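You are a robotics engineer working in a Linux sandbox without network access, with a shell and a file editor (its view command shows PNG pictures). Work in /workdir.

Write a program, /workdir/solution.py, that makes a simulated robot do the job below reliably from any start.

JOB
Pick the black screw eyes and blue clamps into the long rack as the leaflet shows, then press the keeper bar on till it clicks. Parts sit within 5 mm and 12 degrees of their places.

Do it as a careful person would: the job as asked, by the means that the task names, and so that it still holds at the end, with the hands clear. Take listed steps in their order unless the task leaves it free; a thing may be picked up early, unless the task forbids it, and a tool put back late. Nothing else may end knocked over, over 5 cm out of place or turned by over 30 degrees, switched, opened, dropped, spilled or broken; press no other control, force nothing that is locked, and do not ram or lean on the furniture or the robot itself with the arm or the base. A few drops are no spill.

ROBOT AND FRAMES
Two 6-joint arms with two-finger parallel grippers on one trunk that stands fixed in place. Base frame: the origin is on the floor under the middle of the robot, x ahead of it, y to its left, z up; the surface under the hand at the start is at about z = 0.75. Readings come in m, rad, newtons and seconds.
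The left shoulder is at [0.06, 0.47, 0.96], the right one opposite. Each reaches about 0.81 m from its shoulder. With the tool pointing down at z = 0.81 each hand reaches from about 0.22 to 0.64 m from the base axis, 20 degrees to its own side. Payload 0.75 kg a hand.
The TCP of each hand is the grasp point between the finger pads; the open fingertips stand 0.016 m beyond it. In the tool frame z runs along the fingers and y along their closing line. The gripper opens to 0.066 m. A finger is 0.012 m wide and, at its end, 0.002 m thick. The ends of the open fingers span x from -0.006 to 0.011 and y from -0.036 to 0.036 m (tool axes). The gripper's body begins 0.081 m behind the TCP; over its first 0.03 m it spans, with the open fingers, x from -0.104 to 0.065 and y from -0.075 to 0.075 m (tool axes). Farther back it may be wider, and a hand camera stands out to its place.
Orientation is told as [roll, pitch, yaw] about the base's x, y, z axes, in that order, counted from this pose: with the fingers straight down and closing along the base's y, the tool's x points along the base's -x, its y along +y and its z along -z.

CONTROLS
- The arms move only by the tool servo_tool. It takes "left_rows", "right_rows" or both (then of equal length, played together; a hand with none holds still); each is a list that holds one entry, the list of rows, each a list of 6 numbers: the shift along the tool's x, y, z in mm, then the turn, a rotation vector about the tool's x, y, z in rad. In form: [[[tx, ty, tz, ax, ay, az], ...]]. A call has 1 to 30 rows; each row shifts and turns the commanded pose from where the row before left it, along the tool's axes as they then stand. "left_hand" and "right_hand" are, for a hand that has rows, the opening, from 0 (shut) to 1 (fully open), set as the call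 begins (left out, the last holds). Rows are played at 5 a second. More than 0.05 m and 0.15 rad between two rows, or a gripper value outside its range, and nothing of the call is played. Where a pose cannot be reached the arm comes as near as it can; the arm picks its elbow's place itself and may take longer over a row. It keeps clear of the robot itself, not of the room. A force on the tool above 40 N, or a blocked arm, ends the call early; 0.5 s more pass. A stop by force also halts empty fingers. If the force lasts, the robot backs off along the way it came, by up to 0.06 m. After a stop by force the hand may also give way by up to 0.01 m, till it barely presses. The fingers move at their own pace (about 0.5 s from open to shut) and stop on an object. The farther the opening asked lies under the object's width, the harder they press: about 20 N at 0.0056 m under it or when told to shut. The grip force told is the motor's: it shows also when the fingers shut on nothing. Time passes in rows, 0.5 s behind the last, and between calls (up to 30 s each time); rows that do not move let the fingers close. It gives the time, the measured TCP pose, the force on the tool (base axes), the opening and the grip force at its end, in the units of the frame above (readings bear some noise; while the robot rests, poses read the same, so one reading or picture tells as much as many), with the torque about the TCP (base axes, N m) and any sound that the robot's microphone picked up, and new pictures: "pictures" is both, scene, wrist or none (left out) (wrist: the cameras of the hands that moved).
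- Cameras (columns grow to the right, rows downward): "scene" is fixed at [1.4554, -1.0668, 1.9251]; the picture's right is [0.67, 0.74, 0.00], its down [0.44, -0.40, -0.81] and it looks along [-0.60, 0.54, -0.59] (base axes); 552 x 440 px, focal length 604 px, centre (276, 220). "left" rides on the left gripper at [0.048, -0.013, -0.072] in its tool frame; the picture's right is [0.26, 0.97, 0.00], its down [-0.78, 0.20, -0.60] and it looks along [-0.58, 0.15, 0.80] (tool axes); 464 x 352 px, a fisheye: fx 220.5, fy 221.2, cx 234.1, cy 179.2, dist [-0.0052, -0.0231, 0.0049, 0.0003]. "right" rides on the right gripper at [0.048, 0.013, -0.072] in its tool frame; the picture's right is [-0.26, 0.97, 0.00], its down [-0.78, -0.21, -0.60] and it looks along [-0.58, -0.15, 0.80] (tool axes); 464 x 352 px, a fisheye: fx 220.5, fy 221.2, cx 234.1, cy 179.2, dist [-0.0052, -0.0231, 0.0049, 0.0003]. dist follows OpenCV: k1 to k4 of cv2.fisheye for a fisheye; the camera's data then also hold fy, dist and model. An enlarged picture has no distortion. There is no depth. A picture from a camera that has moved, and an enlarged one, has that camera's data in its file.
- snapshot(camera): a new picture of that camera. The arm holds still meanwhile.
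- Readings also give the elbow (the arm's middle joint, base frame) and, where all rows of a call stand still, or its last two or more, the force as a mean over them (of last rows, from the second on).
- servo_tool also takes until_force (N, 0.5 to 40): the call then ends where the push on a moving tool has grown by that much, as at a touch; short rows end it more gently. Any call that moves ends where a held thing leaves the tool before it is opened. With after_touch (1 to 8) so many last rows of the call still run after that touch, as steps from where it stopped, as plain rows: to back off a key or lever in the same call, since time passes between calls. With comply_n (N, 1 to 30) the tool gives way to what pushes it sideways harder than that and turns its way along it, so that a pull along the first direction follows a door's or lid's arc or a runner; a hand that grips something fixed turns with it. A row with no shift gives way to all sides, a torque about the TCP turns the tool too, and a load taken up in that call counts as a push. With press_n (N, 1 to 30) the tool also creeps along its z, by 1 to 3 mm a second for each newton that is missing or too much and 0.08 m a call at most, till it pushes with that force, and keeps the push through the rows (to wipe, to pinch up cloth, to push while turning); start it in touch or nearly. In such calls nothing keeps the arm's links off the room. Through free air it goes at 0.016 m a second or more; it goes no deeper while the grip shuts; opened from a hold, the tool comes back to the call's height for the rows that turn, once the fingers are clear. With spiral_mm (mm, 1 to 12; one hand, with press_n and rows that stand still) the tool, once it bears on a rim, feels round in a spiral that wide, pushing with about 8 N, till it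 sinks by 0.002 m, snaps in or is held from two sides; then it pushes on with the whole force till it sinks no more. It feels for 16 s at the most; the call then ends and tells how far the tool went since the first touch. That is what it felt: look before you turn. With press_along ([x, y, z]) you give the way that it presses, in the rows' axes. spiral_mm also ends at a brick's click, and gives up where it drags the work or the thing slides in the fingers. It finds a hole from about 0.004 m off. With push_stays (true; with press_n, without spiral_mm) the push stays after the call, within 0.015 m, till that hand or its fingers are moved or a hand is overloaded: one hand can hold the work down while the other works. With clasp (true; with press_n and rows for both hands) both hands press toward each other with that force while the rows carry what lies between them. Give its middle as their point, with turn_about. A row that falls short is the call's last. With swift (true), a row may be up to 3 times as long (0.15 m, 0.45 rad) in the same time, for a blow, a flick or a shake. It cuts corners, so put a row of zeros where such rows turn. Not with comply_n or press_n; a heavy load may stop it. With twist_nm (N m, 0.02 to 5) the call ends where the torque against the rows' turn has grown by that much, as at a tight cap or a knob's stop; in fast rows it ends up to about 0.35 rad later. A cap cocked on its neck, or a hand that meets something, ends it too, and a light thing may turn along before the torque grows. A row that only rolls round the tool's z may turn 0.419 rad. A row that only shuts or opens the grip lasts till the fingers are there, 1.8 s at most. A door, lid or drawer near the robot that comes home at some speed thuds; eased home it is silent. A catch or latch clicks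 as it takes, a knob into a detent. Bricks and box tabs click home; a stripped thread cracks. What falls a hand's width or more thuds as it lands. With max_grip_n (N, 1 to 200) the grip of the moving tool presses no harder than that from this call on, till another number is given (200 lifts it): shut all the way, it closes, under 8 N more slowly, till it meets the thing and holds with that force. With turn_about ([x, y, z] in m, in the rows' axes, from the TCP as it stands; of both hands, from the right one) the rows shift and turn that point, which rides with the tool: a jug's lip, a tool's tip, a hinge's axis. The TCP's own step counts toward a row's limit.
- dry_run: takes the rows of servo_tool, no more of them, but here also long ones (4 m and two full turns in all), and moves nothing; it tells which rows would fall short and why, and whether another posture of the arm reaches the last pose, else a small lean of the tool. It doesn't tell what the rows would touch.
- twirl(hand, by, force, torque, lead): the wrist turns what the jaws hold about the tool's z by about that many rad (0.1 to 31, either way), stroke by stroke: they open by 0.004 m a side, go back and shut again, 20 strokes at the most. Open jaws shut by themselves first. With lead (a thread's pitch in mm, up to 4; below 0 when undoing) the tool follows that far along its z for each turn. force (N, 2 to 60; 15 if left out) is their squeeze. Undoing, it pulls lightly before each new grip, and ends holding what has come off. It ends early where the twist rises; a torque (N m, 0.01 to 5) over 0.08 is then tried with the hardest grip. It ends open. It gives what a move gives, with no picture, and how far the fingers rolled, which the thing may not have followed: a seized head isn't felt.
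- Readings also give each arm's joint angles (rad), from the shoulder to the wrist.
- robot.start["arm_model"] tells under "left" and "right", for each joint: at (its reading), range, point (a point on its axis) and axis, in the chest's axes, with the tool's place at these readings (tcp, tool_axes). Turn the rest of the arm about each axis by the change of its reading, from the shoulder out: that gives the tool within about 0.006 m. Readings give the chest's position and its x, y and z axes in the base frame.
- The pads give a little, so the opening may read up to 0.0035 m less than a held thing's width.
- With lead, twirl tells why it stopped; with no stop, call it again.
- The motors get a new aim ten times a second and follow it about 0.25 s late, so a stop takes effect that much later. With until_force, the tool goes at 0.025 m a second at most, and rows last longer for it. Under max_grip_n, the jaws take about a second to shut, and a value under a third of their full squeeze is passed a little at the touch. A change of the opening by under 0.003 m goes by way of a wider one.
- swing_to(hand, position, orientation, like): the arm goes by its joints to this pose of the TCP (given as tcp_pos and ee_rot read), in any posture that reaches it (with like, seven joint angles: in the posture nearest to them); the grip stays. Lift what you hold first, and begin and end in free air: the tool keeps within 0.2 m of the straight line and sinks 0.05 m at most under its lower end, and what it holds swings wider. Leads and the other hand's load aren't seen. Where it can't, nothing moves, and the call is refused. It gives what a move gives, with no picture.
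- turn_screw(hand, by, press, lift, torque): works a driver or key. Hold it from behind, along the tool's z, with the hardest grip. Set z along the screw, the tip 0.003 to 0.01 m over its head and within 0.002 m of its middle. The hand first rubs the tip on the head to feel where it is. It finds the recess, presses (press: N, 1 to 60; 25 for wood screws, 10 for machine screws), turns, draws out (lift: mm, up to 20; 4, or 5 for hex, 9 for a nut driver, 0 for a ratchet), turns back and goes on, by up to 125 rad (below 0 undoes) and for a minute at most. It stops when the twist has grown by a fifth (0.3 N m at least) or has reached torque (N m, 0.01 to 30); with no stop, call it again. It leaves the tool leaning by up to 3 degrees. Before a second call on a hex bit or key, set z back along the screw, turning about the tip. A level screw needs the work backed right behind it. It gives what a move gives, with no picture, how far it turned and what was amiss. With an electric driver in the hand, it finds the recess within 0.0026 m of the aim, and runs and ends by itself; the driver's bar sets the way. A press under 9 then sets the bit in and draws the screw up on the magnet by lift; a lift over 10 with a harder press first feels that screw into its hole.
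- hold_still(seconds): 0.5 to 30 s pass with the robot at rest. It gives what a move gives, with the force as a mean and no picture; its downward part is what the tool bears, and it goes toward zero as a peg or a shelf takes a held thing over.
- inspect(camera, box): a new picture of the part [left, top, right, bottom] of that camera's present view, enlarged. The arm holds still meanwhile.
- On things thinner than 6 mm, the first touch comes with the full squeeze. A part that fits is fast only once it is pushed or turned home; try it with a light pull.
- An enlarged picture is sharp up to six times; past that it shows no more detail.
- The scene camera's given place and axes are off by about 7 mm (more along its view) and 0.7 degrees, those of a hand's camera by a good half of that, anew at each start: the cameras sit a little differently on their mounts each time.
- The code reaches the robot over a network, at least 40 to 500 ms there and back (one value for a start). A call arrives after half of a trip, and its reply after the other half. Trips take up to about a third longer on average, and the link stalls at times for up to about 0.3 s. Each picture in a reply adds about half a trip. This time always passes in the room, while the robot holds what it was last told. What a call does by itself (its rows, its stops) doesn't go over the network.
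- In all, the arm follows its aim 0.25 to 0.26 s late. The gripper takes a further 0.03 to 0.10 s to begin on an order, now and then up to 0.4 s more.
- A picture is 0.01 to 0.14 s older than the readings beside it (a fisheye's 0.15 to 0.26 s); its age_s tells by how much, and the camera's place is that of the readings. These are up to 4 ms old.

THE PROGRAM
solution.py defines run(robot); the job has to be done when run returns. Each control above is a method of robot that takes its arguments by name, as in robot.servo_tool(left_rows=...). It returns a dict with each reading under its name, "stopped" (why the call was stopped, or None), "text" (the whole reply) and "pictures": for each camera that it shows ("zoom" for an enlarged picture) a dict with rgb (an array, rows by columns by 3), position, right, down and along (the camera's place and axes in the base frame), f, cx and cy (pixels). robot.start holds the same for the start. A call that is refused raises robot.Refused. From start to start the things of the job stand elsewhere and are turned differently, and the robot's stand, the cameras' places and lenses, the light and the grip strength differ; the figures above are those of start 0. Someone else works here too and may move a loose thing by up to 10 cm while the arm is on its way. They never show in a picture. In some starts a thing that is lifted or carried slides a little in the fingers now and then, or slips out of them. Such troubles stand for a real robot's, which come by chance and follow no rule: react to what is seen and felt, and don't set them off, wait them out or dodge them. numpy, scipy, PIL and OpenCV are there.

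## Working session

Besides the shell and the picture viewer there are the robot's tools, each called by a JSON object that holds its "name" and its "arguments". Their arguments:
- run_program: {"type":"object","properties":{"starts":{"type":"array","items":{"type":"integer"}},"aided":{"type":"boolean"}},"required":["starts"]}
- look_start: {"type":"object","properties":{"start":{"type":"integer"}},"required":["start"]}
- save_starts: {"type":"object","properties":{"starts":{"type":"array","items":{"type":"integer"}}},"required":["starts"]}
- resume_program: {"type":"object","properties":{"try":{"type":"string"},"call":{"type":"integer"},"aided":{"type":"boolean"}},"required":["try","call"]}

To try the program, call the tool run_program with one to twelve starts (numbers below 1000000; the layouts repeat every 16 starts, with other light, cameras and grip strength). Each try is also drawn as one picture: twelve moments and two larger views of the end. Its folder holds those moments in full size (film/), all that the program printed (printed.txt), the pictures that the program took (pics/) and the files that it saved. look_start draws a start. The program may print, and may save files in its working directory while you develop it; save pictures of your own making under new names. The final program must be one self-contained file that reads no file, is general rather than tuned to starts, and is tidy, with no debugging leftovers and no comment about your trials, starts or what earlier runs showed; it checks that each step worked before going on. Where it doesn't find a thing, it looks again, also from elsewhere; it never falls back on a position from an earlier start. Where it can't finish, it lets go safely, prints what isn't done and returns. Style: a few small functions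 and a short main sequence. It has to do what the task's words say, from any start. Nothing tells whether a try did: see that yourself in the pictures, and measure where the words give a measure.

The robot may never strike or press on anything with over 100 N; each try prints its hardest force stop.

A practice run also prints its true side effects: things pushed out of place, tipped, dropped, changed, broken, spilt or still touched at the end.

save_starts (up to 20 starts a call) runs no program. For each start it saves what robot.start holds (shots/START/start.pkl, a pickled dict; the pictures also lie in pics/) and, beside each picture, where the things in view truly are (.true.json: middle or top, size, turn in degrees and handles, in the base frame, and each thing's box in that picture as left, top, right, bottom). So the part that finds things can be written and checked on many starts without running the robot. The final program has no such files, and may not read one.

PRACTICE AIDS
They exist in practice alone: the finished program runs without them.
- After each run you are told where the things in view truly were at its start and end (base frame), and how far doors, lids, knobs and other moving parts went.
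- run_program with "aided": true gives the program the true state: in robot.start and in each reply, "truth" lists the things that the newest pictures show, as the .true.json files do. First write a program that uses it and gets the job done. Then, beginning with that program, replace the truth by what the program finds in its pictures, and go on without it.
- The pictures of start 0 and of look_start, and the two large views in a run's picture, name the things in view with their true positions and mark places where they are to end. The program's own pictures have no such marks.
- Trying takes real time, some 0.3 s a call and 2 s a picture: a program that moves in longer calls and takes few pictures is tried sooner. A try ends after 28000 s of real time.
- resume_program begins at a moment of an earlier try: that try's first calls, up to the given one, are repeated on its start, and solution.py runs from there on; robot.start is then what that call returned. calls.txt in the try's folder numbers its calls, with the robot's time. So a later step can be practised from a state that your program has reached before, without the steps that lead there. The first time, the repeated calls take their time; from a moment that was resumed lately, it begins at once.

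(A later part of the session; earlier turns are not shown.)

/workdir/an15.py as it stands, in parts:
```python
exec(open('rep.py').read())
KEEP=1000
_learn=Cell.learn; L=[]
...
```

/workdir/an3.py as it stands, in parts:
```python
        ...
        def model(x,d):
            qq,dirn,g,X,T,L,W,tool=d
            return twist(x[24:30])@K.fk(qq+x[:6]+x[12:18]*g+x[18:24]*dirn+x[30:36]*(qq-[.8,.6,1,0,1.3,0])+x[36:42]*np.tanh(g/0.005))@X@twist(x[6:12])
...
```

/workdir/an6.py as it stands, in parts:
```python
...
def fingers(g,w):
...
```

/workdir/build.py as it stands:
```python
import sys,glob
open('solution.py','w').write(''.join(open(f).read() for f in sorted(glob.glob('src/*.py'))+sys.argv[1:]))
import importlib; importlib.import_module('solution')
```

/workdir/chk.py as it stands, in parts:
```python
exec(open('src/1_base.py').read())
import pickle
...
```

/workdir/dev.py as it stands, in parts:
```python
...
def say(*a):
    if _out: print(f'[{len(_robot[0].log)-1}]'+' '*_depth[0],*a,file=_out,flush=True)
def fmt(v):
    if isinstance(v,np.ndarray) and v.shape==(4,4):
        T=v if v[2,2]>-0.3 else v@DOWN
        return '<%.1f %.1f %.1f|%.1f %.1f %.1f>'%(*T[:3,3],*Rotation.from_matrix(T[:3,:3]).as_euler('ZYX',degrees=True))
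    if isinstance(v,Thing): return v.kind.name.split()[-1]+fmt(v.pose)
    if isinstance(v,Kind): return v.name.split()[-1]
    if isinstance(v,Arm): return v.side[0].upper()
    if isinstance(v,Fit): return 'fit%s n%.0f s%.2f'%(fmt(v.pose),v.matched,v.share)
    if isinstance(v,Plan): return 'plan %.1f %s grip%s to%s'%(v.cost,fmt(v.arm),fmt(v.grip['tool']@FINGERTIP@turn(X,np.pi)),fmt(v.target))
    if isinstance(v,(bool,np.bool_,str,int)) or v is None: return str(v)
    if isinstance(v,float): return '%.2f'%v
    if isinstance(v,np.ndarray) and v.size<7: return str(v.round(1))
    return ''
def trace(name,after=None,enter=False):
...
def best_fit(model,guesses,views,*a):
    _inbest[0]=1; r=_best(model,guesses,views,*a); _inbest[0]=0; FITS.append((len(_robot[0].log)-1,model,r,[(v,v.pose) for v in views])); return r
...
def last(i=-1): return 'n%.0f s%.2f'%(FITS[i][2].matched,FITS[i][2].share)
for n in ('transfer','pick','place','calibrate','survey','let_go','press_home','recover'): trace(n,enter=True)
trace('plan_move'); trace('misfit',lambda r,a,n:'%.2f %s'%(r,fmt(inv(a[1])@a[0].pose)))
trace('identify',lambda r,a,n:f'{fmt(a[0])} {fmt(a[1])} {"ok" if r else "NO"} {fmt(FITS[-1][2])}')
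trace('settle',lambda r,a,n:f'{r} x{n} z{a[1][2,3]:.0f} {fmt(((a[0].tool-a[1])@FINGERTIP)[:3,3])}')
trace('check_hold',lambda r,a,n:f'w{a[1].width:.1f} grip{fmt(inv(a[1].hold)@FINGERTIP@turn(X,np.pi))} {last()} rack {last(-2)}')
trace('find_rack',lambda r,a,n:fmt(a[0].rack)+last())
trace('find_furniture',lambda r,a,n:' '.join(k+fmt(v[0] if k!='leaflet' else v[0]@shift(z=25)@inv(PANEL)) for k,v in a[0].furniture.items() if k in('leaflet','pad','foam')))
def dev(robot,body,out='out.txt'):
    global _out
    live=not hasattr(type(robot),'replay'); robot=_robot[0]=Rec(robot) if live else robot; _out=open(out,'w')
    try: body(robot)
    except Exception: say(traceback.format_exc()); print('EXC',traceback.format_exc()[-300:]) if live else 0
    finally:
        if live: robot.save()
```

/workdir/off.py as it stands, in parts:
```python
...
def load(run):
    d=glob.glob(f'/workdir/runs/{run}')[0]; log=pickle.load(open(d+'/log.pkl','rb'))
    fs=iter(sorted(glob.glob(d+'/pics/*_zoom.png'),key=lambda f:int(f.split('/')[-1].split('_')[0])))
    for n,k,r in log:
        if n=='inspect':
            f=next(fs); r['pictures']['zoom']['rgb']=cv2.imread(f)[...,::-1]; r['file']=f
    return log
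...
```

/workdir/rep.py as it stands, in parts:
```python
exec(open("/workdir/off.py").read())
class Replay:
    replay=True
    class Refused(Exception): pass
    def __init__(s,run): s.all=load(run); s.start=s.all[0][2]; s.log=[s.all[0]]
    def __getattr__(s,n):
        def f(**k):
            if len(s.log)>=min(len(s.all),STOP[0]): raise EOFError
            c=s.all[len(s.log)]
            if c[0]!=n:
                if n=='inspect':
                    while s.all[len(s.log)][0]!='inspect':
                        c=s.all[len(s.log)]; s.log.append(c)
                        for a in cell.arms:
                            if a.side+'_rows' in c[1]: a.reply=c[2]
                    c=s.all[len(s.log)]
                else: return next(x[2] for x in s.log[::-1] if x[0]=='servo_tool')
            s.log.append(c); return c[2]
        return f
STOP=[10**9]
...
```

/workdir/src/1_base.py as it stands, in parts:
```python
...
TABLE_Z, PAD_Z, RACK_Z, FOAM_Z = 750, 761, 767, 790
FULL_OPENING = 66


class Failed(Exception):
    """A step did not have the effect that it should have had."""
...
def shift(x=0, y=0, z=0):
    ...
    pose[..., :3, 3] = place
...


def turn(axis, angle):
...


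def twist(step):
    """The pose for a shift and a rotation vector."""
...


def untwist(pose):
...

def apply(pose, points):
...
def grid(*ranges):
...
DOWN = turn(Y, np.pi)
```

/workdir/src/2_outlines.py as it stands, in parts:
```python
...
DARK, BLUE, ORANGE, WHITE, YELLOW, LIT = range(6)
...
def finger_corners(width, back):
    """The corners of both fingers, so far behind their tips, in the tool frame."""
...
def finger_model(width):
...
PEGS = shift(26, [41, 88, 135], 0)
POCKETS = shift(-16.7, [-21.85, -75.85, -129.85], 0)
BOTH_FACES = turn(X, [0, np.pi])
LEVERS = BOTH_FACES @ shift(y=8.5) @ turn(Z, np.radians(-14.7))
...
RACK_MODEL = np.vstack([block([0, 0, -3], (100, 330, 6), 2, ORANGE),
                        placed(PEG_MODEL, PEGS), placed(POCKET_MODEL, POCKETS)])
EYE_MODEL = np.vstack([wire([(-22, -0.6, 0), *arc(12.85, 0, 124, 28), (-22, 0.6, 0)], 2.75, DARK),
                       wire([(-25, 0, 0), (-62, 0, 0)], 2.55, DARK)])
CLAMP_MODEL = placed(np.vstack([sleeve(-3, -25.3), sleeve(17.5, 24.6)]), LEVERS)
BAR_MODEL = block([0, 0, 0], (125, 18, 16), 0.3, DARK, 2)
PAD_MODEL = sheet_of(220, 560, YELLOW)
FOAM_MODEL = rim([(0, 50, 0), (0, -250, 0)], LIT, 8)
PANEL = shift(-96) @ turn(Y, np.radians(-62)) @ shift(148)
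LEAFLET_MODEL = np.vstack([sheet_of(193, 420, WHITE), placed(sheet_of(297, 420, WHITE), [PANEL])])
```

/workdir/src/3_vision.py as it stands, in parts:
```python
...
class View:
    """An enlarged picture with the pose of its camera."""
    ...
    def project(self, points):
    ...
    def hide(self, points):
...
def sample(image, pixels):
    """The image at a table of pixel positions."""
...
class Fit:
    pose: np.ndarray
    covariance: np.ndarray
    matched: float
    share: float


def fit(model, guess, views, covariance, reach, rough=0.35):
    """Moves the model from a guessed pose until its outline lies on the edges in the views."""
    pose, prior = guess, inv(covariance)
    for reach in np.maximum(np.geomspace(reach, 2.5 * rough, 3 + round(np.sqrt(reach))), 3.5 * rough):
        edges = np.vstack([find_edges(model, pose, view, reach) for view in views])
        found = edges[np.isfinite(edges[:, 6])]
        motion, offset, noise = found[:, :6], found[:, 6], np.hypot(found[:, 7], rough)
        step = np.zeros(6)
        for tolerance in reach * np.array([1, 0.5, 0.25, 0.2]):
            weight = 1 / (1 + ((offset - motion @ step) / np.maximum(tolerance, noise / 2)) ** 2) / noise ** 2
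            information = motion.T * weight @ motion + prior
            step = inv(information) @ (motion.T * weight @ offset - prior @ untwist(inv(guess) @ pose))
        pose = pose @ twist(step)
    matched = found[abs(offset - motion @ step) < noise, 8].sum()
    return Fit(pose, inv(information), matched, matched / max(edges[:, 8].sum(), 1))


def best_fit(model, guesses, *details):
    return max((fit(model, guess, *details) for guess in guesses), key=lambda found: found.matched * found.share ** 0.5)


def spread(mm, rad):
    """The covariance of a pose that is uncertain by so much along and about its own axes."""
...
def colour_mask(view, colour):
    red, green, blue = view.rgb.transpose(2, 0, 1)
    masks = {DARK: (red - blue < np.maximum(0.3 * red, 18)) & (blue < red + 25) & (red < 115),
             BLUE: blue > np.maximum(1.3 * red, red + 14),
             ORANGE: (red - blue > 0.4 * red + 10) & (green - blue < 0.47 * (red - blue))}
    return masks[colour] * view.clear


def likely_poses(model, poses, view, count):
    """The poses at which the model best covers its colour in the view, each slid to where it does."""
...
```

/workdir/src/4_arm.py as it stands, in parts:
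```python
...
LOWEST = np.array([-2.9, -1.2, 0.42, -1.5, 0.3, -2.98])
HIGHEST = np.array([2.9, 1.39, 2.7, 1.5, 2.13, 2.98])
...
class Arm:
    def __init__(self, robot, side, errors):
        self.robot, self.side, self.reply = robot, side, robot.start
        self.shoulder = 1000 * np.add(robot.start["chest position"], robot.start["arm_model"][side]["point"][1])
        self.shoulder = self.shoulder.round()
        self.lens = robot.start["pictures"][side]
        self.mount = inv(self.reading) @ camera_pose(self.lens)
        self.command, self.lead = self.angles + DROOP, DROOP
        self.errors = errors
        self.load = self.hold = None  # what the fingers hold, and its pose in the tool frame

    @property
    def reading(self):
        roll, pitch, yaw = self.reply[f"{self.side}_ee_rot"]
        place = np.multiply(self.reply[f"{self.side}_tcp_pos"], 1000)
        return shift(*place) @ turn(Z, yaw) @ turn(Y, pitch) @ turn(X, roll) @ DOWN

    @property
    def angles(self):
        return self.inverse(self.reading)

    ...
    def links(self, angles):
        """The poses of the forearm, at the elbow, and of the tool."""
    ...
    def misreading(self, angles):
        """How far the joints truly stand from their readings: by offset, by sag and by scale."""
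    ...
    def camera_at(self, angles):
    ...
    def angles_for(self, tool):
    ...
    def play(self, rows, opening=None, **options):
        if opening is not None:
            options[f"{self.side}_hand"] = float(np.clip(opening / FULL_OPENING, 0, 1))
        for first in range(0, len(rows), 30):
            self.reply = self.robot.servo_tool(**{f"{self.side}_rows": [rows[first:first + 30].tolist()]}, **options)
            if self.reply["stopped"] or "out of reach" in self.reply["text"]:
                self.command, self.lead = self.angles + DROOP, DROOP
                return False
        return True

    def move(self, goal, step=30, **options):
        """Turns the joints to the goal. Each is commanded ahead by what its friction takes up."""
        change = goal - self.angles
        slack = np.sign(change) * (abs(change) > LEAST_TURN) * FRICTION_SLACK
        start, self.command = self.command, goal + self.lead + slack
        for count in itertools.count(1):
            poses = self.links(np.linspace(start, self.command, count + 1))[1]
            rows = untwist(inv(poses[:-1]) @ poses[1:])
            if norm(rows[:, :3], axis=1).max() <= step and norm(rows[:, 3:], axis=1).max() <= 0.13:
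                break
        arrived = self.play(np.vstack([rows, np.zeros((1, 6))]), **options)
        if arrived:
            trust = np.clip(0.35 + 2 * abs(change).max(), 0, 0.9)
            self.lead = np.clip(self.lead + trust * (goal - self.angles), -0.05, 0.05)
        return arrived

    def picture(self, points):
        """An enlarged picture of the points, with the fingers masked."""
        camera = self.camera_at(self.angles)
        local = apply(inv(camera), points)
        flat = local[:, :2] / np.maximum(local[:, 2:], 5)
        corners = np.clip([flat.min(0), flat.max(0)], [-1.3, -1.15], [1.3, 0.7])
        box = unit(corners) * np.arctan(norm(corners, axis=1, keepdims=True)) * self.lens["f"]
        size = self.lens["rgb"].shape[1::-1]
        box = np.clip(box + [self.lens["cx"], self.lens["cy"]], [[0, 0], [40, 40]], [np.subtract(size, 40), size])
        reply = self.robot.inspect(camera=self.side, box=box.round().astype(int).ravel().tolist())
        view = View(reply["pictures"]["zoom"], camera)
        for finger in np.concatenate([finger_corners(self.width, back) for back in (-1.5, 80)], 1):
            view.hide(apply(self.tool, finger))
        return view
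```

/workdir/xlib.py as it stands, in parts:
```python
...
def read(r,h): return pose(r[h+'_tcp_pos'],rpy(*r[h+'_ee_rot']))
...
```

View /workdir/tmp/a.png

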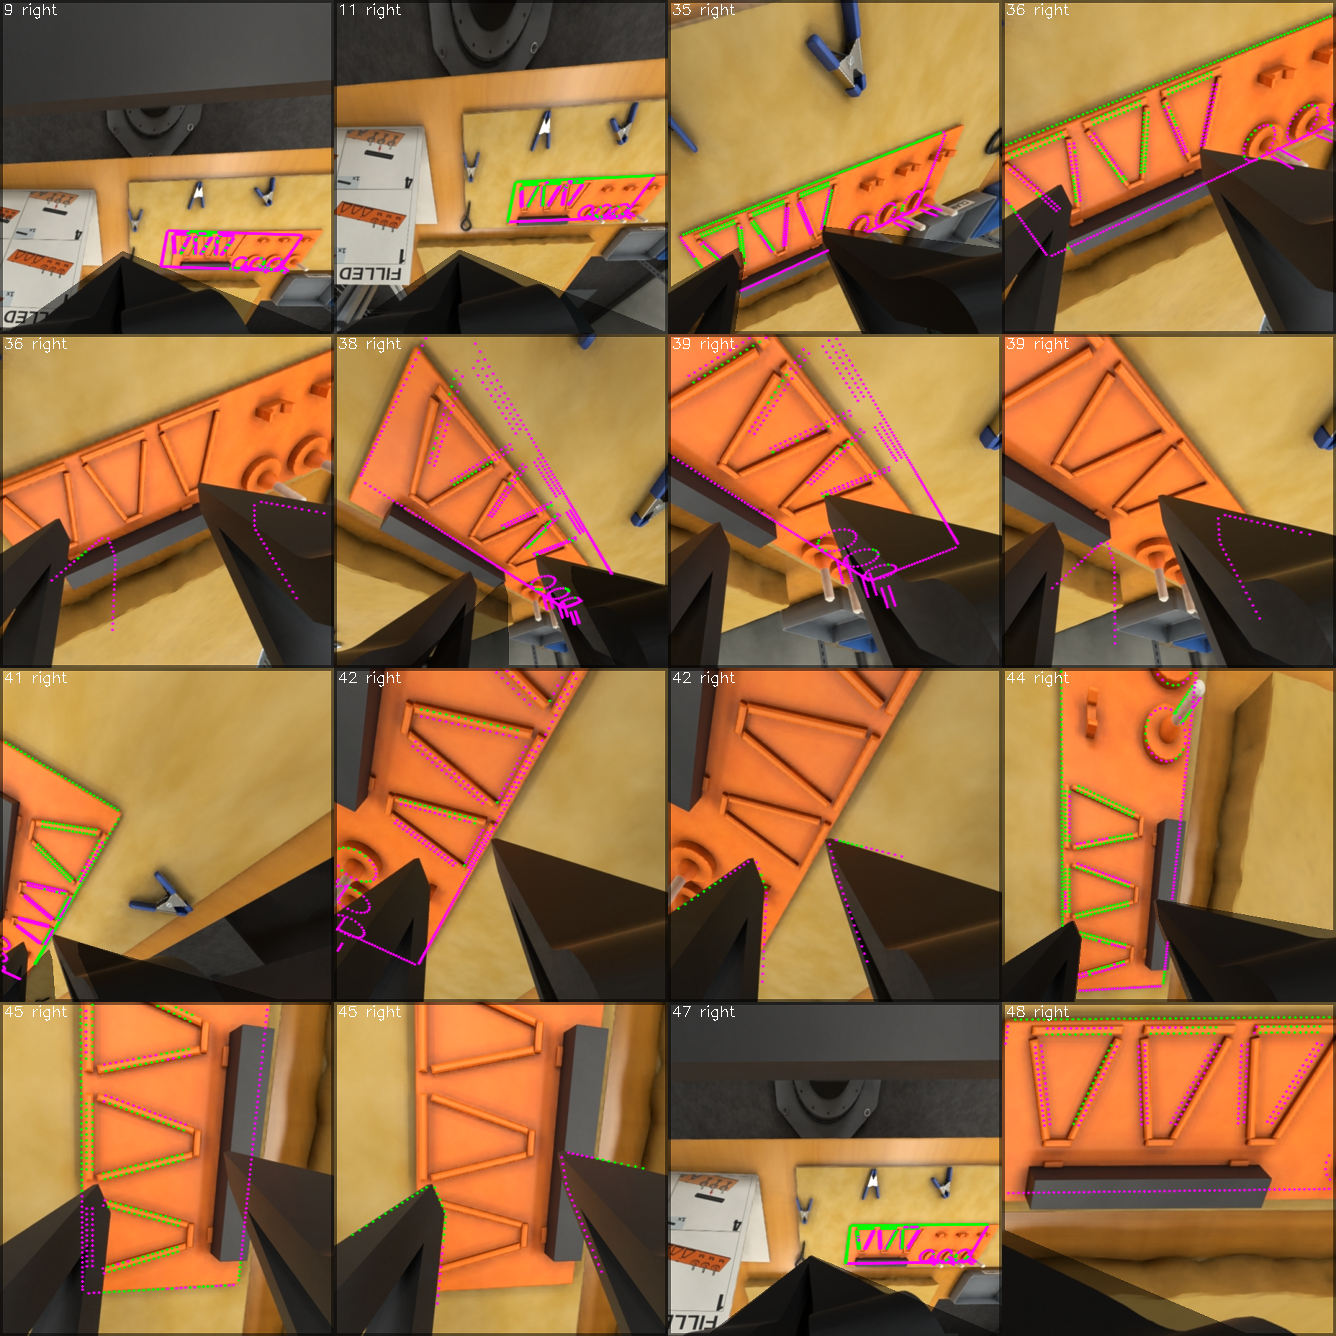

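```bash
cd /workdir && mkdir -p bak && cp -r src bak/src_016 && python - <<'E'
def edit(p,*pairs):
    s=open(p).read()
    for a,b in pairs:
        assert s.count(a)==1,(p,a,s.count(a)); s=s.replace(a,b)
    open(p,'w').write(s)
edit('src/1_base.py',("FULL_OPENING = 66\n","FULL_OPENING = 66\nRANDOM = np.random.default_rng(0)\n"))
edit('src/3_vision.py',
 ("def fit(model, guess, views, covariance, reach, rough=0.35):","def fit(model, guess, views, covariance, reach, rough=0.35, nudge=np.zeros(6)):"),
 ("    pose, prior = guess, inv(covariance)\n","    pose, prior = guess @ twist(nudge), inv(covariance)\n"),
 ('''    share: float

''','''    share: float

    def __gt__(self, other):
        return self.matched * self.share ** 0.5 > other.matched * other.share ** 0.5

'''),
 ("    return max((fit(model, guess, *details) for guess in guesses), key=lambda found: found.matched * found.share ** 0.5)","    return max(fit(model, guess, *details) for guess in guesses)"),
 ("(green - blue < 0.47 * (red - blue))}","(green - blue < 0.47 * (red - blue)),\n             LIT: red - blue > np.maximum(0.3 * red, 18)}"))
edit('src/4_arm.py',
 ("        self.load = self.hold = None  # what the fingers hold, and its pose in the tool frame\n",
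  "        self.load = self.hold = None  # what the fingers hold, and its pose in the tool frame\n        self.source = None  # the tool pose at which they took it\n        self.sounds = \"\"\n"),
 ('''    @property
    def tool(self):''','''    def reaches(self, tools, spin_slack=0):
        slack = np.array([0, 0, 0, 0, 0, spin_slack])
        angles = self.angles_for(tools)
        return ((angles > LOWEST - slack) & (angles < HIGHEST + slack)).all(-1)

    @property
    def tool(self):'''),
 ('''            if self.reply["stopped"] or''','''            self.sounds += str(self.reply.get("heard") or "")
            if self.reply["stopped"] or'''),
 ('''        view = View(reply["pictures"]["zoom"], camera)''','''        self.sounds += str(reply.get("heard") or "")
        view = View(reply["pictures"]["zoom"], camera)'''))
E
cat > ed.py <<'E'
def edit(p,*pairs):
    s=open(p).read()
    for a,b in pairs:
        assert s.count(a)==1,(p,a,s.count(a)); s=s.replace(a,b)
    open(p,'w').write(s)
E
cat > src/5_kinds.py <<'E'


# ---------------------------------------------------------------- the parts

FINGERTIP = shift(3.5, 0, 15.5)
BOTH_WAYS = turn(Z, [0, np.pi])
GRIP = np.dtype([("tool", float, (4, 4)), ("shut", float, (4, 4)), ("opening", float), ("cost", float),
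                 ("for_seat", bool)])


def grips(places, opening, depths, pitches, rolls, round_bar=False, cost=0, for_seat=True):
    """Tool poses in a part's frame, before and after the fingers have shut and squared the part up."""
    depth, pitch, roll = grid(depths, np.radians(pitches), np.radians(rolls)).T
    square = shift(z=4.9 * abs(np.sin(pitch)) - depth) @ turn(Y, pitch) @ turn(X, np.pi) @ inv(FINGERTIP)
    places = places.reshape(-1, 1, 4, 4)
    table = np.zeros((len(places), len(depth)), GRIP)
    table["tool"] = places @ turn(X, roll) @ square
    table["shut"] = table["tool"] if round_bar else places @ square
    table["opening"], table["for_seat"] = opening, for_seat
    table["cost"] = cost + (depth - depths[0]) ** 2 + 10 * pitch ** 2 + (10 if round_bar else 40) * roll ** 2
    return table.ravel()


@dataclass(eq=False)
class Kind:
    name: str
    count: int
    model: np.ndarray
    least_edges: int  # so many points of its outline have to be seen
    blob: tuple  # greatest width and least area of its colour, seen from above
    rolls: tuple  # how it may lie, in degrees about its length
    boxes: list  # poses and sizes that enclose it
    grips: np.ndarray
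    seats: np.ndarray  # in the rack's frame
    heights: tuple  # over its seat: free of everything, just over what guides it, and inside that
    play: float


@dataclass(eq=False)
class Thing:
    kind: Kind
    pose: np.ndarray
    seated: bool = False

    @property
    def points(self):
        return apply(self.pose, self.kind.model[:, :3])

    @property
    def middle(self):
        return self.points.mean(0)

    @property
    def hulls(self):
        return [apply(self.pose @ pose, grid(*[(-0.5, 0.5)] * 3) * size) for pose, size in self.kind.boxes]


EYE = Kind(
    "black screw eye", 3, EYE_MODEL, least_edges=65, blob=(18, 150), rolls=(0, -40, 40),
    boxes=[(shift(), (31, 31, 5.5)), (shift(-41), (53, 6, 5.5))],
    grips=grips(shift(-35), 14, (2.7, 1.7, 0.7), range(-40, 41, 10), range(-45, 46, 9), round_bar=True),
    seats=PEGS @ shift(z=10.75), heights=(60, 12, 1), play=2)
CLAMP = Kind(
    "blue clamp", 3, CLAMP_MODEL, least_edges=35, blob=(36, 50), rolls=(0, -21, 21, -42, 42, -65, 65, 90),
    boxes=[(lever, (51, 4, 12)) for lever in LEVERS],
    grips=np.r_[grips(LEVERS @ BOTH_FACES @ shift(-18), 11, (0.5, -1), range(-40, 21, 10), range(-30, 31, 10)),
                grips(LEVERS[:, None] @ turn(X, np.pi / 2) @ BOTH_WAYS, 22, (-5, -8), range(-40, 41, 10),
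                      range(-30, 31, 10), for_seat=False)],
    seats=POCKETS @ shift(-0.8, 0, 6), heights=(25, 9, 1), play=1.4)
BAR = Kind(
    "keeper bar", 1, BAR_MODEL, least_edges=75, blob=(42, 1100), rolls=(0,),
    boxes=[(shift(), (125, 18, 16))],
    grips=np.r_[grips(BOTH_WAYS @ shift(8), 27, (4, 2), range(-30, 31, 10), range(-10, 11, 5)),
                grips(BOTH_WAYS[:, None] @ shift([-54, -30, 0, 30, 54]), 24, (3, 0, -3), range(-30, 31, 15),
                      range(-24, 25, 8), cost=1, for_seat=False)],
    seats=PEGS[1] @ shift(z=48) @ turn(Z, np.pi / 2) @ BOTH_WAYS, heights=(30, 15, 6), play=1.8)
KINDS = EYE, CLAMP, BAR
E
cat > src/6_cell.py <<'E'


# ---------------------------------------------------------------- what is known of the workplace

ARM_ERRORS = np.array([[0.025, 0.025, 0.025, 0.04, 0.04, 0.04], [0, 0.03, 0.03, 0.25, 0.25, 0],
                       [0.008, 0.015, 0.015, 0.015, 0.015, 0.003], [4, 4, 4, 0.007, 0.007, 0.007]]).ravel()
DRIFT = np.r_[0.15, 0.15, 0.0007, np.tile(np.pad(np.full(6, 0.0002), (0, 18)), 2)]


class Cell:
    def __init__(self, robot):
        self.state = np.zeros(3 + 2 * len(ARM_ERRORS))  # the rack's x, y and yaw, then each arm's errors
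        self.covariance = np.diag(np.r_[0, 0, 0, ARM_ERRORS, ARM_ERRORS] ** 2)
        self.arms = [Arm(robot, side, errors)
                     for side, errors in zip(("left", "right"), self.state[3:].reshape(2, 4, 6))]
        self.things = []
        self.furniture = {"table": (shift(450, 0, TABLE_Z - 100), (900, 2000, 200)),
                          "leaflet": (shift(450, 0, TABLE_Z), (400, 2000, 540))}  # anywhere, until it is seen
        self.setbacks = 0

    @property
    def rack(self):
        return shift(*self.state[:2], RACK_Z) @ turn(Z, self.state[2])

    def doubt_rack(self, mm):
        self.covariance[:3, :3] += np.diag([mm, mm, mm / 200]) ** 2

    def learn(self, arm, view, model, where):
        """Kalman update of the state from a model whose pose, where(), follows from that state."""
        angles = arm.angles
        expected = inv(where()) @ arm.camera_at(angles)
        nudged = []
        for i in range(len(self.state)):
            self.state[i] += 1e-5
            nudged.append(expected @ inv(arm.camera_at(angles)) @ where())
            self.state[i] -= 1e-5
        slope = untwist(np.array(nudged)).T / 1e-5
        prior = slope @ self.covariance @ slope.T + spread(0.25, 0.001)
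        doubt = np.sqrt(prior[:3, :3].trace())
        nudges = [np.zeros(6), *RANDOM.normal(size=(int(doubt), 6)) @ np.linalg.cholesky(prior).T]
        found = max(fit(model, where(), [view], prior, min(2 + 2.5 * doubt, 25), nudge=nudge) for nudge in nudges)
        if found.matched < 25 + 5 * doubt * (model is RACK_MODEL) or found.share < min(0.45 + doubt / 50, 0.62):
            return False
        gain = self.covariance @ slope.T @ inv(prior)
        self.state += gain @ untwist(inv(where()) @ found.pose)
        self.covariance -= gain @ (prior - found.covariance) @ gain.T
        view.pose = arm.camera_at(angles)
        return True

    def look(self, arm, points, margin):
        """A picture of the points and their surroundings. What it shows of the rack is learned from."""
        view = arm.picture(points, margin)
        clear = view.clear.copy()
        for thing in self.things:
            for hull in thing.hulls:
                view.hide(hull)
        self.covariance += np.diag(DRIFT ** 2)
        view.shows_rack = self.learn(arm, view, RACK_MODEL, lambda: self.rack)
        view.clear = clear
        return view

    def obstacles(self, without):
        rack = [(shift(z=-3), (100, 330, 6)), *((pocket @ shift(z=1), (62, 44, 3)) for pocket in POCKETS)]
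        for peg in PEGS:
            rack += [(peg @ shift(z=25), (12, 12, 54)), (peg @ shift(z=4), (32, 32, 8)),
                     (peg @ shift(-56, 0, 7), (6, 18, 14))]
        boxes = [*self.furniture.values(), *((self.rack @ pose, size) for pose, size in rack)]
        return boxes + [(thing.pose @ pose, size) for thing in self.things if thing is not without
                        for pose, size in thing.kind.boxes]

    def things_at(self, spot):
        return [thing for thing in self.things if norm((thing.middle - spot)[:2]) < 16]

    def free_seats(self, thing):
        taken = [other.pose for other in self.things if other.kind is thing.kind and other is not thing]
        seats = self.rack @ thing.kind.seats
        return seats[[all(norm((pose - seat)[:2, 3]) > 20 for pose in taken) for seat in seats]]

    def is_seat(self, kind, pose):
        errors = untwist(inv(self.rack @ kind.seats) @ pose) * [1, 1, 1.5, 0.8, 0.8, 1]
        return any((norm(errors[:, :3], axis=1) < 3.7) & (norm(errors[:, 3:], axis=1) < 0.11))

    def loose(self, kind):
        return [thing for thing in self.things if thing.kind is kind and not thing.seated]

    def missing(self, kind):
        return kind.count - sum(thing.kind is kind and thing.seated for thing in self.things)


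# ---------------------------------------------------------------- planning

BODY = np.vstack([grid((-76, -40, 0, 37), (-47, 0, 47), [-109], [36]), grid((-60, 0), [0], (-150, -195), [42])])
BODY_GUARD = np.array([(4, 22, -21, 54), (4, -22, -21, 54), (-6, 35, -107, 81), (-6, -35, -107, 81)])
TRUNK = (shift(-60, 0, 726), (400, 2000, 200))
LEANS = np.array([twist([0, 0, 0, x, y, 0]) for x, y in grid(*[np.linspace(-0.6, 0.6, 7)] * 2)])
STOPOVER_COST, HIGHEST_COST = 4, 90


def overlap(middles, radii, boxes):
    """The squared depths to which each set of balls sinks into the boxes."""
    total = np.zeros(middles.shape[:-2])
    for pose, size in boxes:
        x, y, z = np.moveaxis(abs((middles - pose[:3, 3]) @ pose[:3, :3]) - np.divide(size, 2), -1, 0)
        total += np.maximum(radii - np.maximum(np.maximum(x, y), z), 0).max(-1) ** 2
    return total


def intrusion(cell, arm, angles, opening, thing=None, margin=0):
    """How badly the arm, in each of these postures, would meet anything but the thing."""
    balls = [BODY]
    for back in (0, 4, 9, 16, 25, 36, 50, 70):
        corners = finger_corners(opening, back)
        points = np.vstack([*corners, corners[:, 2:].mean(1)])
        balls.append(np.insert(points, 3, 0.08 * back + margin, 1))
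    if arm.load and margin:
        balls.append(np.insert(apply(arm.hold, arm.load.kind.model[::6, :3]), 3, 4 + margin, 1))
    balls = np.vstack(balls)
    elbow, tool = arm.links(angles + arm.misreading(angles))
    return (overlap(apply(tool, balls[:, :3]), balls[:, 3], cell.obstacles(thing or arm.load))
            + overlap(apply(elbow, grid([0], [0], range(0, 301, 30))), 38, cell.furniture.values())
            + overlap(apply(arm.links(angles)[1], BODY_GUARD[:, :3]), BODY_GUARD[:, 3], [TRUNK]) / 4)


def effort(cell, arm, tools, reached, opening, thing=None):
    """What each tool pose costs in lean and in closeness to other things; infinite if not reached."""
    lean = np.arccos(np.clip(-tools[..., Z, Z], -1, 1))
    fine = reached & (lean < 1)
    cost = np.full(fine.shape, np.inf)
    cost[fine] = 10 * lean[fine] ** 2 + 2 * intrusion(cell, arm, arm.angles_for(tools[fine]), opening, thing)
    return cost


def grip_efforts(cell, arm, thing, poses, table, stage):
    """The effort of each grip (columns) on the thing in each of the poses (rows)."""
    cost = np.zeros((len(poses), len(table)))
    spin_slack = 0.2 if stage == "tool" else -0.04
    for opening in np.unique(table["opening"]):
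        some = table["opening"] == opening
        tools = poses[:, None] @ table[stage][some]
        reached = arm.reaches(tools, spin_slack) & arm.reaches(shift(z=70) @ tools, spin_slack)
        cost[:, some] = effort(cell, arm, tools, reached, opening, thing)
    return cost


def stopovers(cell, thing):
    """Free places on the pad to set the thing down, and the cost of getting it from there to a seat."""
    kind, (pad, size) = thing.kind, cell.furniture["pad"]

    def resting(poses):
        return shift(z=PAD_Z - (apply(poses, kind.model[:, :3])[..., Z] - kind.model[:, 9]).min(-1)) @ poses

    x, y, yaw = grid(range(-75, 76, 25), range(-240, 241, 30), np.radians(range(0, 360, 30))).T
    places = resting(shift(pad[X, 3] + x, pad[Y, 3] + y) @ turn(Z, yaw) @ shift(*-kind.model[:, :3].mean(0)))
    points = apply(places, kind.model[::4, :3])
    on_pad = (abs(apply(inv(pad), points)[..., :2]) < np.divide(size[:2], 2) - 10).all((1, 2))
    places = places[on_pad & (overlap(points * [1, 1, 0] + [0, 0, PAD_Z + 15], 14, cell.obstacles(thing)) < 9)]
    table = kind.grips[kind.grips["for_seat"] & (kind.grips["cost"] < 1.6)]
    onward = [table["cost"] + grip_efforts(cell, arm, thing, places, table, "tool")
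              + grip_efforts(cell, arm, thing, cell.free_seats(thing), table, "shut").min(0, initial=30)
              for arm in cell.arms]
    rolls = np.radians([roll for roll in kind.rolls if abs(roll) < 45])
    costs = STOPOVER_COST + np.min(onward, (0, 2))[:, None] + 8 * rolls ** 2
    return resting(places[:, None] @ turn(X, rolls)).reshape(-1, 4, 4), costs.reshape(-1, 1)


@dataclass(order=True)
class Plan:
    cost: float
    arm: Arm = field(compare=False)
    grip: np.void = field(compare=False, default=None)
    target: np.ndarray = field(compare=False, default=None)


def plan_with(cell, arm, thing, table):
    """The cheapest way to a seat with one of these grips: straight there, or by way of the pad."""
    def cheapest(table, targets, extra):
        cost = table["cost"] + extra + grip_efforts(cell, arm, thing, targets, table, "shut")
        if not cost.size:
            return Plan(np.inf, arm)
        target, grip = np.unravel_index(cost.argmin(), cost.shape)
        return Plan(cost.min(), arm, table[grip], targets[target])

    plan = cheapest(table[table["for_seat"]][:120], cell.free_seats(thing), 0)
    if plan.cost > table["cost"][0] + STOPOVER_COST:
        return min(plan, cheapest(table[:10], *stopovers(cell, thing)))
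    return plan


def plan_pick(cell, arm, thing):
    table = thing.kind.grips.copy()
    table["cost"] += grip_efforts(cell, arm, thing, thing.pose[None], table, "tool")[0]
    table["cost"] += 2 * cell.setbacks * RANDOM.random(len(table))  # so that a grip that failed gives way to others
    return plan_with(cell, arm, thing, table[np.argsort(table["cost"])])


# ---------------------------------------------------------------- moving

def travel(cell, arm, tool, **options):
    """Takes the arm to a tool pose, by a detour where the straight way is not free."""
    start, goal = arm.angles, arm.angles_for(tool).clip(LOWEST, HIGHEST)
    opening = max(arm.width, options.get("opening", 0))
    stops = [goal]
    if intrusion(cell, arm, np.linspace(start, goal, 21)[1:-1], opening, margin=6).sum() > 10:
        detours = RANDOM.normal(size=(120, 6)) * np.linspace(0, 0.4, 120)[:, None]
        vias = ((start + goal) / 2 + detours * [1, 1, 1, 0.3, 0.7, 3]).clip(LOWEST, HIGHEST)
        ways = np.vstack([np.linspace(start, vias, 11)[1:], np.linspace(vias, goal, 11)[1:-1]])
        costs = intrusion(cell, arm, ways, opening, margin=6).sum(0) + 40 * norm(detours, axis=1)
        stops.insert(0, vias[costs.argmin()])
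    for stop in stops:
        arm.move(stop, **options)


def settle(arm, tool, tolerance, tries=6):
    """Repeats a short move until the fingertips are within the tolerance along x, y and z."""
    goal = np.unwrap([arm.angles, arm.angles_for(tool)], axis=0)[1].clip(LOWEST - 0.03, HIGHEST + 0.02)
    for _ in range(tries):
        arm.move(goal, step=6)
        if norm(((arm.tool - tool) @ FINGERTIP)[:3, 3] / tolerance) < 1:
            return True
    return False


def upright(arm):
    """The attitude of the tool in which its camera looks straight ahead and down."""
    return turn(Z, -0.26 * np.sign(arm.shoulder[Y])) @ DOWN


def park(cell, arm):
    pose = shift(250, 620 if arm.side == "left" else -370, 1120) @ upright(arm)
    if norm((arm.tool - pose)[:3, 3]) > 60:
        travel(cell, arm, pose)


def aim(cell, arm, spot, offset, opening, yaw=0):
    """Parks the other arm and brings the spot to the offset in the tool's frame, as upright as may be."""
    for other in cell.arms:
        if other is not arm:
            park(cell, other)
    yaws = np.linspace(-3, 3, 21)
    tools = shift(*spot) @ LEANS[:, None] @ turn(Z, yaw + yaws) @ upright(arm) @ shift(*np.negative(offset))
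    cost = effort(cell, arm, tools, arm.reaches(tools), FULL_OPENING) + 3 * yaws ** 2
    if cost.min() > HIGHEST_COST:
        raise Failed(f"the {arm.side} hand cannot get a view of {np.round(spot)}")
    travel(cell, arm, tools[np.unravel_index(cost.argmin(), cost.shape)], opening=opening)
E
cat > src/7_find.py <<'E'


# ---------------------------------------------------------------- finding things

AREA = np.moveaxis(np.mgrid[150:720:1.5, -450:650:1.5, PAD_Z + 3:PAD_Z + 4][..., 0], 0, -1)


def disc(width):
    return cv2.getStructuringElement(cv2.MORPH_ELLIPSE, (round(width / 3) * 2 + 1,) * 2)


def from_above(view, image):
    return (sample(image, view.project(AREA)) > 0.5).astype(np.uint8)


def blobs(view, colour, widest, least_area):
    """The middles of the narrow patches of a colour that lie on the warm tones of the workplace."""
    mask, ground = (from_above(view, colour_mask(view, shade)) for shade in (colour, LIT))
    unseen = 1 - from_above(view, view.clear)
    mask[cv2.dilate(cv2.erode(mask | unseen, disc(widest)), disc(widest + 6)) > 0] = 0
    count, labels = cv2.connectedComponents(cv2.dilate(mask, disc(21 if colour == BLUE else 6)))
    for label in range(1, count):
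        patch = (labels == label) & mask
        if patch.sum() * 1.5 ** 2 > least_area and ground[cv2.dilate(patch, disc(30)) > patch].mean() > 0.55:
            yield AREA[patch > 0].mean(0)


def identify(kind, spot, views):
    """The pose of the part of this kind that the views show near the spot, if any."""
    yaw, roll = grid(np.radians(range(0, 360, 10)), np.radians(kind.rolls)).T
    poses = shift(*spot) @ turn(Z, yaw) @ turn(X, roll) @ shift(*-kind.model[:, :3].mean(0))
    guesses = [pose for view in views for pose in likely_poses(kind.model, poses, view, 5)]
    found = best_fit(kind.model, guesses, views, spread(8, 0.15), 7)
    if found.matched < kind.least_edges or found.share < 0.55:
        return None
    return found.pose if found.pose[Z, Z] > 0 else found.pose @ BOTH_FACES[1]


def find_rack(cell, arm):
    for x, y in ((420, 90), (360, 60), (480, 60), (420, -20), (420, 200)):
        aim(cell, arm, (x, y, PAD_Z), (-20, 0, 340), 0)
        view = arm.picture((x, y, PAD_Z), 330)
        mask = cv2.morphologyEx(from_above(view, colour_mask(view, ORANGE)), cv2.MORPH_OPEN, disc(40))
        if mask.any():
            poses = shift(*np.median(AREA[mask > 0], 0)[:2], RACK_Z) @ turn(Z, np.radians(range(0, 180, 3)))
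            guesses = likely_poses(RACK_MODEL[RACK_MODEL[:, 11] == ORANGE], poses, view, 1)[0] @ BOTH_WAYS
            found = best_fit(RACK_MODEL, [*guesses, cell.rack], [view], spread(10, 0.05), 15)
            if found.share > 0.4:
                if norm((found.pose - cell.rack)[:2, 3]) > 10:
                    cell.things.clear()
                cell.state[:3] = *found.pose[:2, 3], np.arctan2(found.pose[Y, X], found.pose[X, X])
                cell.doubt_rack(10)
                if cell.look(arm, apply(cell.rack, RACK_MODEL[:, :3]), 15).shows_rack:
                    return
    raise Failed("the rack was not found")


def find_furniture(cell, views):
    """Locates what the arms must keep clear of: the leaflet, the pad, and the foam and trays behind it."""
    def search(model, z, xs, ys, loose):
        guesses = shift(*(grid(xs, ys, [z]) + [*cell.state[:2], 0]).T)
        pose = best_fit(model, guesses, views, spread([50, loose, 0.1], [3e-4, 3e-4, 0.1]), 25, 1.2).pose
        return shift(*pose[:2, 3], z) @ turn(Z, np.arctan2(pose[Y, X], pose[X, X]))

    leaflet = search(LEAFLET_MODEL, TABLE_Z + 2, (-110, -50, 10), range(-700, -440, 50), 50)
    cell.furniture["leaflet"] = leaflet @ PANEL @ shift(z=-25), (300, 424, 54)
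    pad = search(PAD_MODEL, PAD_Z, (-110, -50, 10), (-60, 0, 60), 50)
    cell.furniture["pad"] = pad @ shift(z=-20), (220, 560, 40)
    x, y = pad[:2, 3] - cell.state[:2]
    foam = search(FOAM_MODEL, FOAM_Z, (x + 145, x + 175), [y], 1)
    cell.furniture["foam"] = foam @ shift(200, -180, -30), (400, 550, 60)
    cell.furniture["trays"] = foam @ shift(27, 300, -38), (100, 330, 60)


def calibrate(cell, arm):
    """Shows the arm's camera the rack from several sides, and its own fingers."""
    spot = apply(cell.rack, [-10, 0.1 * arm.shoulder[Y], 0])[0]
    for yaw, distance, opening in ((0, 170, 50), (1.1, 120, 35), (2.2, 140, 20), (-1.2, 130, 35)):
        aim(cell, arm, spot, (0, 0, distance), opening, -yaw * np.sign(arm.shoulder[Y]))
        cell.look(arm, apply(cell.rack, RACK_MODEL[:, :3]), 10)
        view = cell.look(arm, apply(arm.tool, np.vstack(finger_corners(arm.width, 0))), 22)
        view.clear[4:-4, 4:-4] = 1
        cell.learn(arm, view, finger_model(arm.width), lambda: arm.tool)


def note_things(cell, arm, view):
    """Takes a closer picture of every patch nearby that may be a part and is not known yet."""
    for kind in (BAR, CLAMP, EYE):
        for spot in blobs(view, kind.model[0, 11], *kind.blob):
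            if abs(spot[Y] - view.pose[Y, 3]) < 300 and spot[X] < cell.state[X] + 190 and not cell.things_at(spot):
                pose = identify(kind, spot, [cell.look(arm, spot, 75)])
                if pose is not None and not cell.things_at(Thing(kind, pose).middle):
                    cell.things.append(Thing(kind, pose))


def overview(cell):
    """Looks over the whole table from above; after a setback, from other places than before."""
    left, right = cell.arms
    for arm, x, y in ((left, 0, 0), (left, -110, 0), (left, -110, 260), (left, 0, 260),
                      (right, -110, -260), (right, 0, -260)):
        spot = (*cell.state[:2] + (x, y) + RANDOM.uniform(-20, 20, 2) * min(cell.setbacks, 3), PAD_Z)
        aim(cell, arm, spot, (-20, 0, 340), 0)
        yield arm, cell.look(arm, spot, 190)


def survey(cell):
    views = []
    for arm, view in overview(cell):
        note_things(cell, arm, view)
        views.append(view)
    find_furniture(cell, views)


def get_bearings(cell):
    left, right = cell.arms
    find_rack(cell, left)
    find_furniture(cell, [view for _, view in overview(cell)])
    calibrate(cell, right)
    calibrate(cell, left)
    survey(cell)


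def nearest_arm(cell, thing):
    return min(cell.arms, key=lambda arm: norm(thing.middle - arm.shoulder) + 100 * (arm.side == "right"))


def examine(cell, arm, thing):
    """Locates the thing closely, from two sides, and sees whether it is in a seat."""
    views = []
    for offset in ((25, 55 * np.sign(arm.shoulder[Y]), 95), (30, 0, 85)):
        aim(cell, arm, thing.middle, offset, 45)
        cell.doubt_rack(0.5)
        views.append(cell.look(arm, thing.points, 30))
    pose = identify(thing.kind, thing.middle, views)
    if pose is None:
        cell.things.remove(thing)
        raise Failed(f"a {thing.kind.name} is no longer where it was")
    thing.pose, thing.seated = pose, cell.is_seat(thing.kind, pose)
    for double in cell.things_at(thing.middle):
        if double is not thing and double.kind is thing.kind:
            cell.things.remove(double)
E
cat > src/8_job.py <<'E'


# ---------------------------------------------------------------- the job

LEAST_WIDTH = 0.7  # fingers that shut further hold nothing


def check_hold(cell, arm, also=np.zeros((0, 3))):
    """Measures how the part sits in the fingers. Tells whether both it and the rack were seen."""
    thing = arm.load
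    if arm.width < LEAST_WIDTH:
        raise Failed(f"the {thing.kind.name} is not in the fingers")
    thing.pose = arm.tool @ arm.hold
    cell.doubt_rack(1)
    view = cell.look(arm, np.vstack([thing.points, also]), 25)
    swings = arm.tool @ FINGERTIP @ turn(Y, [0, -0.2, 0.2, -0.45, 0.45]) @ inv(FINGERTIP) @ arm.hold
    found = best_fit(thing.kind.model, swings, [view], spread([4, 1.5, 1.5], [0.1, 0.08, 0.05]), 6)
    if found.share < 0.5:
        return False
    thing.pose, arm.hold = found.pose, inv(arm.tool) @ found.pose
    return view.shows_rack


def pick(cell, arm, thing, grip):
    travel(cell, arm, thing.pose @ grip["tool"] @ shift(z=-50), opening=grip["opening"])
    settle(arm, thing.pose @ grip["tool"] @ shift(z=-24), (3, 3, 6))
    view = cell.look(arm, thing.points, 25)
    found = fit(thing.kind.model, thing.pose, [view], spread([3, 3, 0.5], [0.01, 0.01, 0.03]), 5)
    if found.share < 0.4:
        raise Failed(f"a {thing.kind.name} has moved")
    thing.pose, arm.source = found.pose, found.pose @ grip["tool"]
    settle(arm, arm.source @ shift(z=-15), (1.5, 1.5, 4))
    settle(arm, arm.source, (3, 3, 1.2), 4)
    arm.play(np.zeros((4, 6)), opening=0)
    arm.load, arm.hold = thing, inv(grip["shut"])
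    settle(arm, shift(z=50) @ arm.tool, 10)
    check_hold(cell, arm)


def misfit(thing, target):
    """How far the thing is from the target at most, sideways, and how high above it on average."""
    offsets = thing.points - apply(target, thing.kind.model[:, :3])
    return norm(offsets[:, :2], axis=1).max(), offsets[:, Z].mean()


def insert(cell, arm, seat):
    """Lowers the held part into a seat, given in the rack's frame."""
    thing = arm.load
    free, over, inside = thing.kind.heights

    def tool_at(height):
        return shift(z=height) @ cell.rack @ seat @ inv(arm.hold)

    travel(cell, arm, tool_at(free + 10))
    if not check_hold(cell, arm, apply(cell.rack @ seat, thing.kind.model[:, :3])):
        raise Failed(f"the {thing.kind.name} and its seat are not both in sight")
    settle(arm, tool_at(free), (2, 2, 6))
    for _ in range(8):
        settle(arm, tool_at(over), (1, 1, 4))
        settle(arm, tool_at(inside), (10, 10, 5))
        check_hold(cell, arm)
        sideways, height = misfit(thing, cell.rack @ seat)
        if sideways < thing.kind.play and height < inside + 2.5:
            return
    settle(arm, tool_at(free), 10)
    raise Failed(f"the {thing.kind.name} does not go into its seat")


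def press_home(arm):
    """Pushes the held bar down, harder each time, until it clicks."""
    for force in (4, 10, 18):
        arm.play(np.zeros((8, 6)), press_n=force, press_along=(-arm.tool[Z, :3]).tolist())
        if "snap" in arm.sounds or "click" in arm.sounds:
            return True
    return False


def set_down(cell, arm, tool):
    travel(cell, arm, shift(z=45) @ tool)
    settle(arm, shift(z=12) @ tool, 3)
    settle(arm, shift(z=1) @ tool, (5, 5, 2), 3)


def let_go(arm):
    arm.play(np.zeros((4, 6)), opening=arm.width + 9)
    arm.load = arm.hold = None
    settle(arm, arm.tool @ shift(z=-45), 15)


def transfer(cell, thing):
    """Takes a loose part to its seat, or to a place on the pad from which it gets there more easily."""
    arm = nearest_arm(cell, thing)
    examine(cell, arm, thing)
    if thing.seated:
        return
    plan = min(plan_pick(cell, arm, thing) for arm in cell.arms)
    if plan.arm is not arm:
        arm = plan.arm
        examine(cell, arm, thing)
        plan = plan_pick(cell, arm, thing)
    if plan.cost > HIGHEST_COST:
        raise Failed(f"there is no safe grip on a {thing.kind.name}")
    pick(cell, arm, thing, plan.grip)
    plan.grip["shut"], plan.grip["cost"] = inv(arm.hold), 0
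    plan = plan_with(cell, arm, thing, np.array([plan.grip]))
    if plan.cost > HIGHEST_COST:
        raise Failed(f"the {thing.kind.name} sits askew in the fingers")
    arm.sounds = ""
    if cell.is_seat(thing.kind, plan.target):
        insert(cell, arm, inv(cell.rack) @ plan.target)
        thing.seated = thing.kind is BAR and press_home(arm)
    else:
        set_down(cell, arm, plan.target @ inv(arm.hold))
        thing.pose = plan.target
    let_go(arm)
    if not thing.seated:
        examine(cell, arm, thing)


def empty_hands(cell):
    """Puts what a hand still holds back where it came from."""
    for arm in cell.arms:
        if arm.load:
            arm.play(np.zeros((3, 6)))
            if arm.width > LEAST_WIDTH:
                set_down(cell, arm, arm.source)
            cell.things.remove(arm.load)
            let_go(arm)


def review(cell):
    """Looks once more at the eyes and clamps in the rack."""
    for thing in [thing for thing in cell.things if thing.seated and thing.kind is not BAR]:
        examine(cell, nearest_arm(cell, thing), thing)
    return not cell.missing(EYE) and not cell.missing(CLAMP)


def advance(cell):
    """Does the next step in the leaflet's order. Tells whether the job is done."""
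    if cell.setbacks:
        empty_hands(cell)
        cell.things = [thing for thing in cell.things if thing.seated]
        find_rack(cell, cell.arms[0])
        survey(cell)
    kind = next(filter(cell.missing, KINDS), None)
    if kind in (BAR, None) and not review(cell):
        return False
    if kind and not cell.loose(kind):
        raise Failed(f"no loose {kind.name} is in sight")
    if kind:
        transfer(cell, cell.loose(kind)[cell.setbacks % len(cell.loose(kind))])
    return kind is None


def run(robot):
    cell = Cell(robot)
    get_bearings(cell)
    for _ in range(40):
        try:
            if cell.setbacks > 5 or advance(cell):
                break
            cell.setbacks = 0
        except (Failed, robot.Refused) as trouble:
            print(f"Setback: {trouble}.")
            cell.setbacks += 1
    empty_hands(cell)
    for arm in cell.arms:
        park(cell, arm)
    missing = [f"{cell.missing(kind)} x {kind.name}" for kind in KINDS if cell.missing(kind)]
    print(f"Not done: {', '.join(missing)}." if missing else "The rack is filled and the keeper bar is on.")
E
python - <<'E'
from ed import edit
edit('src/4_arm.py',
('''        arrived = self.play(np.vstack([rows, np.zeros((1, 6))]), **options)
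        if arrived:
            trust = np.clip(0.35 + 2 * abs(change).max(), 0, 0.9)
            self.lead = np.clip(self.lead + trust * (goal - self.angles), -0.05, 0.05)
        return arrived
''','''        if not self.play(np.vstack([rows, np.zeros((1, 6))]), **options):
            raise Failed(f"the {self.side} arm was stopped: {self.reply['stopped'] or 'out of reach'}")
        trust = np.clip(0.35 + 2 * abs(change).max(), 0, 0.9)
        self.lead = np.clip(self.lead + trust * (goal - self.angles), -0.05, 0.05)
'''),
('''    def picture(self, points):
        """An enlarged picture of the points, with the fingers masked."""
        camera = self.camera_at(self.angles)
        local = apply(inv(camera), points)
''','''    def picture(self, points, margin):
        """An enlarged picture of the points and a margin around them, with the fingers masked."""
        camera = self.camera_at(self.angles)
        local = np.vstack(apply(inv(camera) @ shift(*margin * grid((-1, 1), (-1, 1)).T), points))
'''))
edit('dev.py',
("for n in ('transfer','pick','place','calibrate','survey','let_go','press_home','recover'): trace(n,enter=True)","for n in ('transfer','pick','insert','calibrate','survey','let_go','set_down','empty_hands','review'): trace(n,enter=True)"),
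("trace('plan_move'); trace('misfit',lambda r,a,n:'%.2f %s'%(r,fmt(inv(a[1])@a[0].pose)))","trace('plan_with'); trace('press_home',lambda r,a,n:f'{r} x{n} {a[0].sounds}'); trace('misfit',lambda r,a,n:'%.2f %.1f %s'%(*r,fmt(inv(a[1])@a[0].pose)))\ntrace('examine',lambda r,a,n:f'{fmt(a[1])} seated={a[2].seated} {fmt(inv(a[0].rack)@a[2].pose)}')"),
("{last()} rack {last(-2)}')","{last()} rack {_learned[0]}')"),
("    if isinstance(v,Plan): return","    if isinstance(v,Plan): return 'plan inf' if v.cost>1e9 else"),
("def dev(robot,body","""_learn=Cell.learn; _learned=['']
def learn(self,arm,view,model,where):
    global cell
    cell=self; a=inv(self.rack)@arm.tool; del FITS[:]; r=_learn(self,arm,view,model,where); f=max(x[2] for x in FITS)
    d=(inv(self.rack)@arm.tool-a)[:3,3]; _learned[0]='%s n%.0f s%.2f'%(r,f.matched,f.share)
    if (r and norm(d)>3) or (not r and f.matched/max(f.share,1e-3)>100): say('learn',fmt(arm),len(FITS),_learned[0],fmt(d))
    return r
Cell.learn=learn
_run=run
def print(*a,**k):
    import builtins
    if 'file' not in k: say('PRINT',*a)
    builtins.print(*a,**k)
def run(robot): dev(robot,_run)
def dev(robot,body"""),("KEEP=6","KEEP=100"))
E
python build.py rec.py dev.py && cat > an16.py <<'E'
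exec(open('rep.py').read())
import time
r=Replay('016_start8'); _robot[0]=r; cell=Cell(r); cell.state[:3]=438,180,0
cell.furniture.update(leaflet=(shift(381,-387,752)@PANEL@shift(z=-25),(300,424,54)),pad=(shift(390,180,741),(220,560,40)),foam=(shift(735,0,760),(400,550,60)))
cell.things=[Thing(EYE,shift(480,-200,763.8)),Thing(CLAMP,shift(250,100,760)@turn(Z,1.3)@turn(X,np.pi/2)@turn(Z,-0.2566)),Thing(BAR,shift(475,100,775)@turn(Z,1.57))]
for t in cell.things:
  for a in cell.arms:
    t0=time.time(); print(fmt(plan_pick(cell,a,t)),time.time()-t0)
E
python an16.py
```

```text
plan inf 0.010532617568969727
plan 113.9 R grip<-35.0 -0.5 -0.5|0.0 0.0 -45.0> to<307.8 -72.6 772.0|-120.0 0.0 40.0> 0.7828550338745117
plan 16.0 L grip<-1.5 -2.8 -0.0|-175.3 0.0 90.0> to<318.5 -62.0 775.2|-30.0 0.0 42.0> 0.7879014015197754
plan 18.8 R grip<-1.5 -2.9 1.0|-155.4 1.7 80.1> to<319.1 -60.0 775.2|0.0 0.0 42.0> 0.7047264575958252
plan 0.0 L grip<-8.0 0.0 -4.0|180.0 0.0 -0.0> to<464.0 268.0 815.0|90.0 0.0 0.0> 0.03587508201599121
plan 10.9 R grip<-54.0 -0.5 -1.7|-175.8 14.4 16.5> to<315.0 -0.0 769.0|90.0 0.0 0.0> 0.3235282897949219
```

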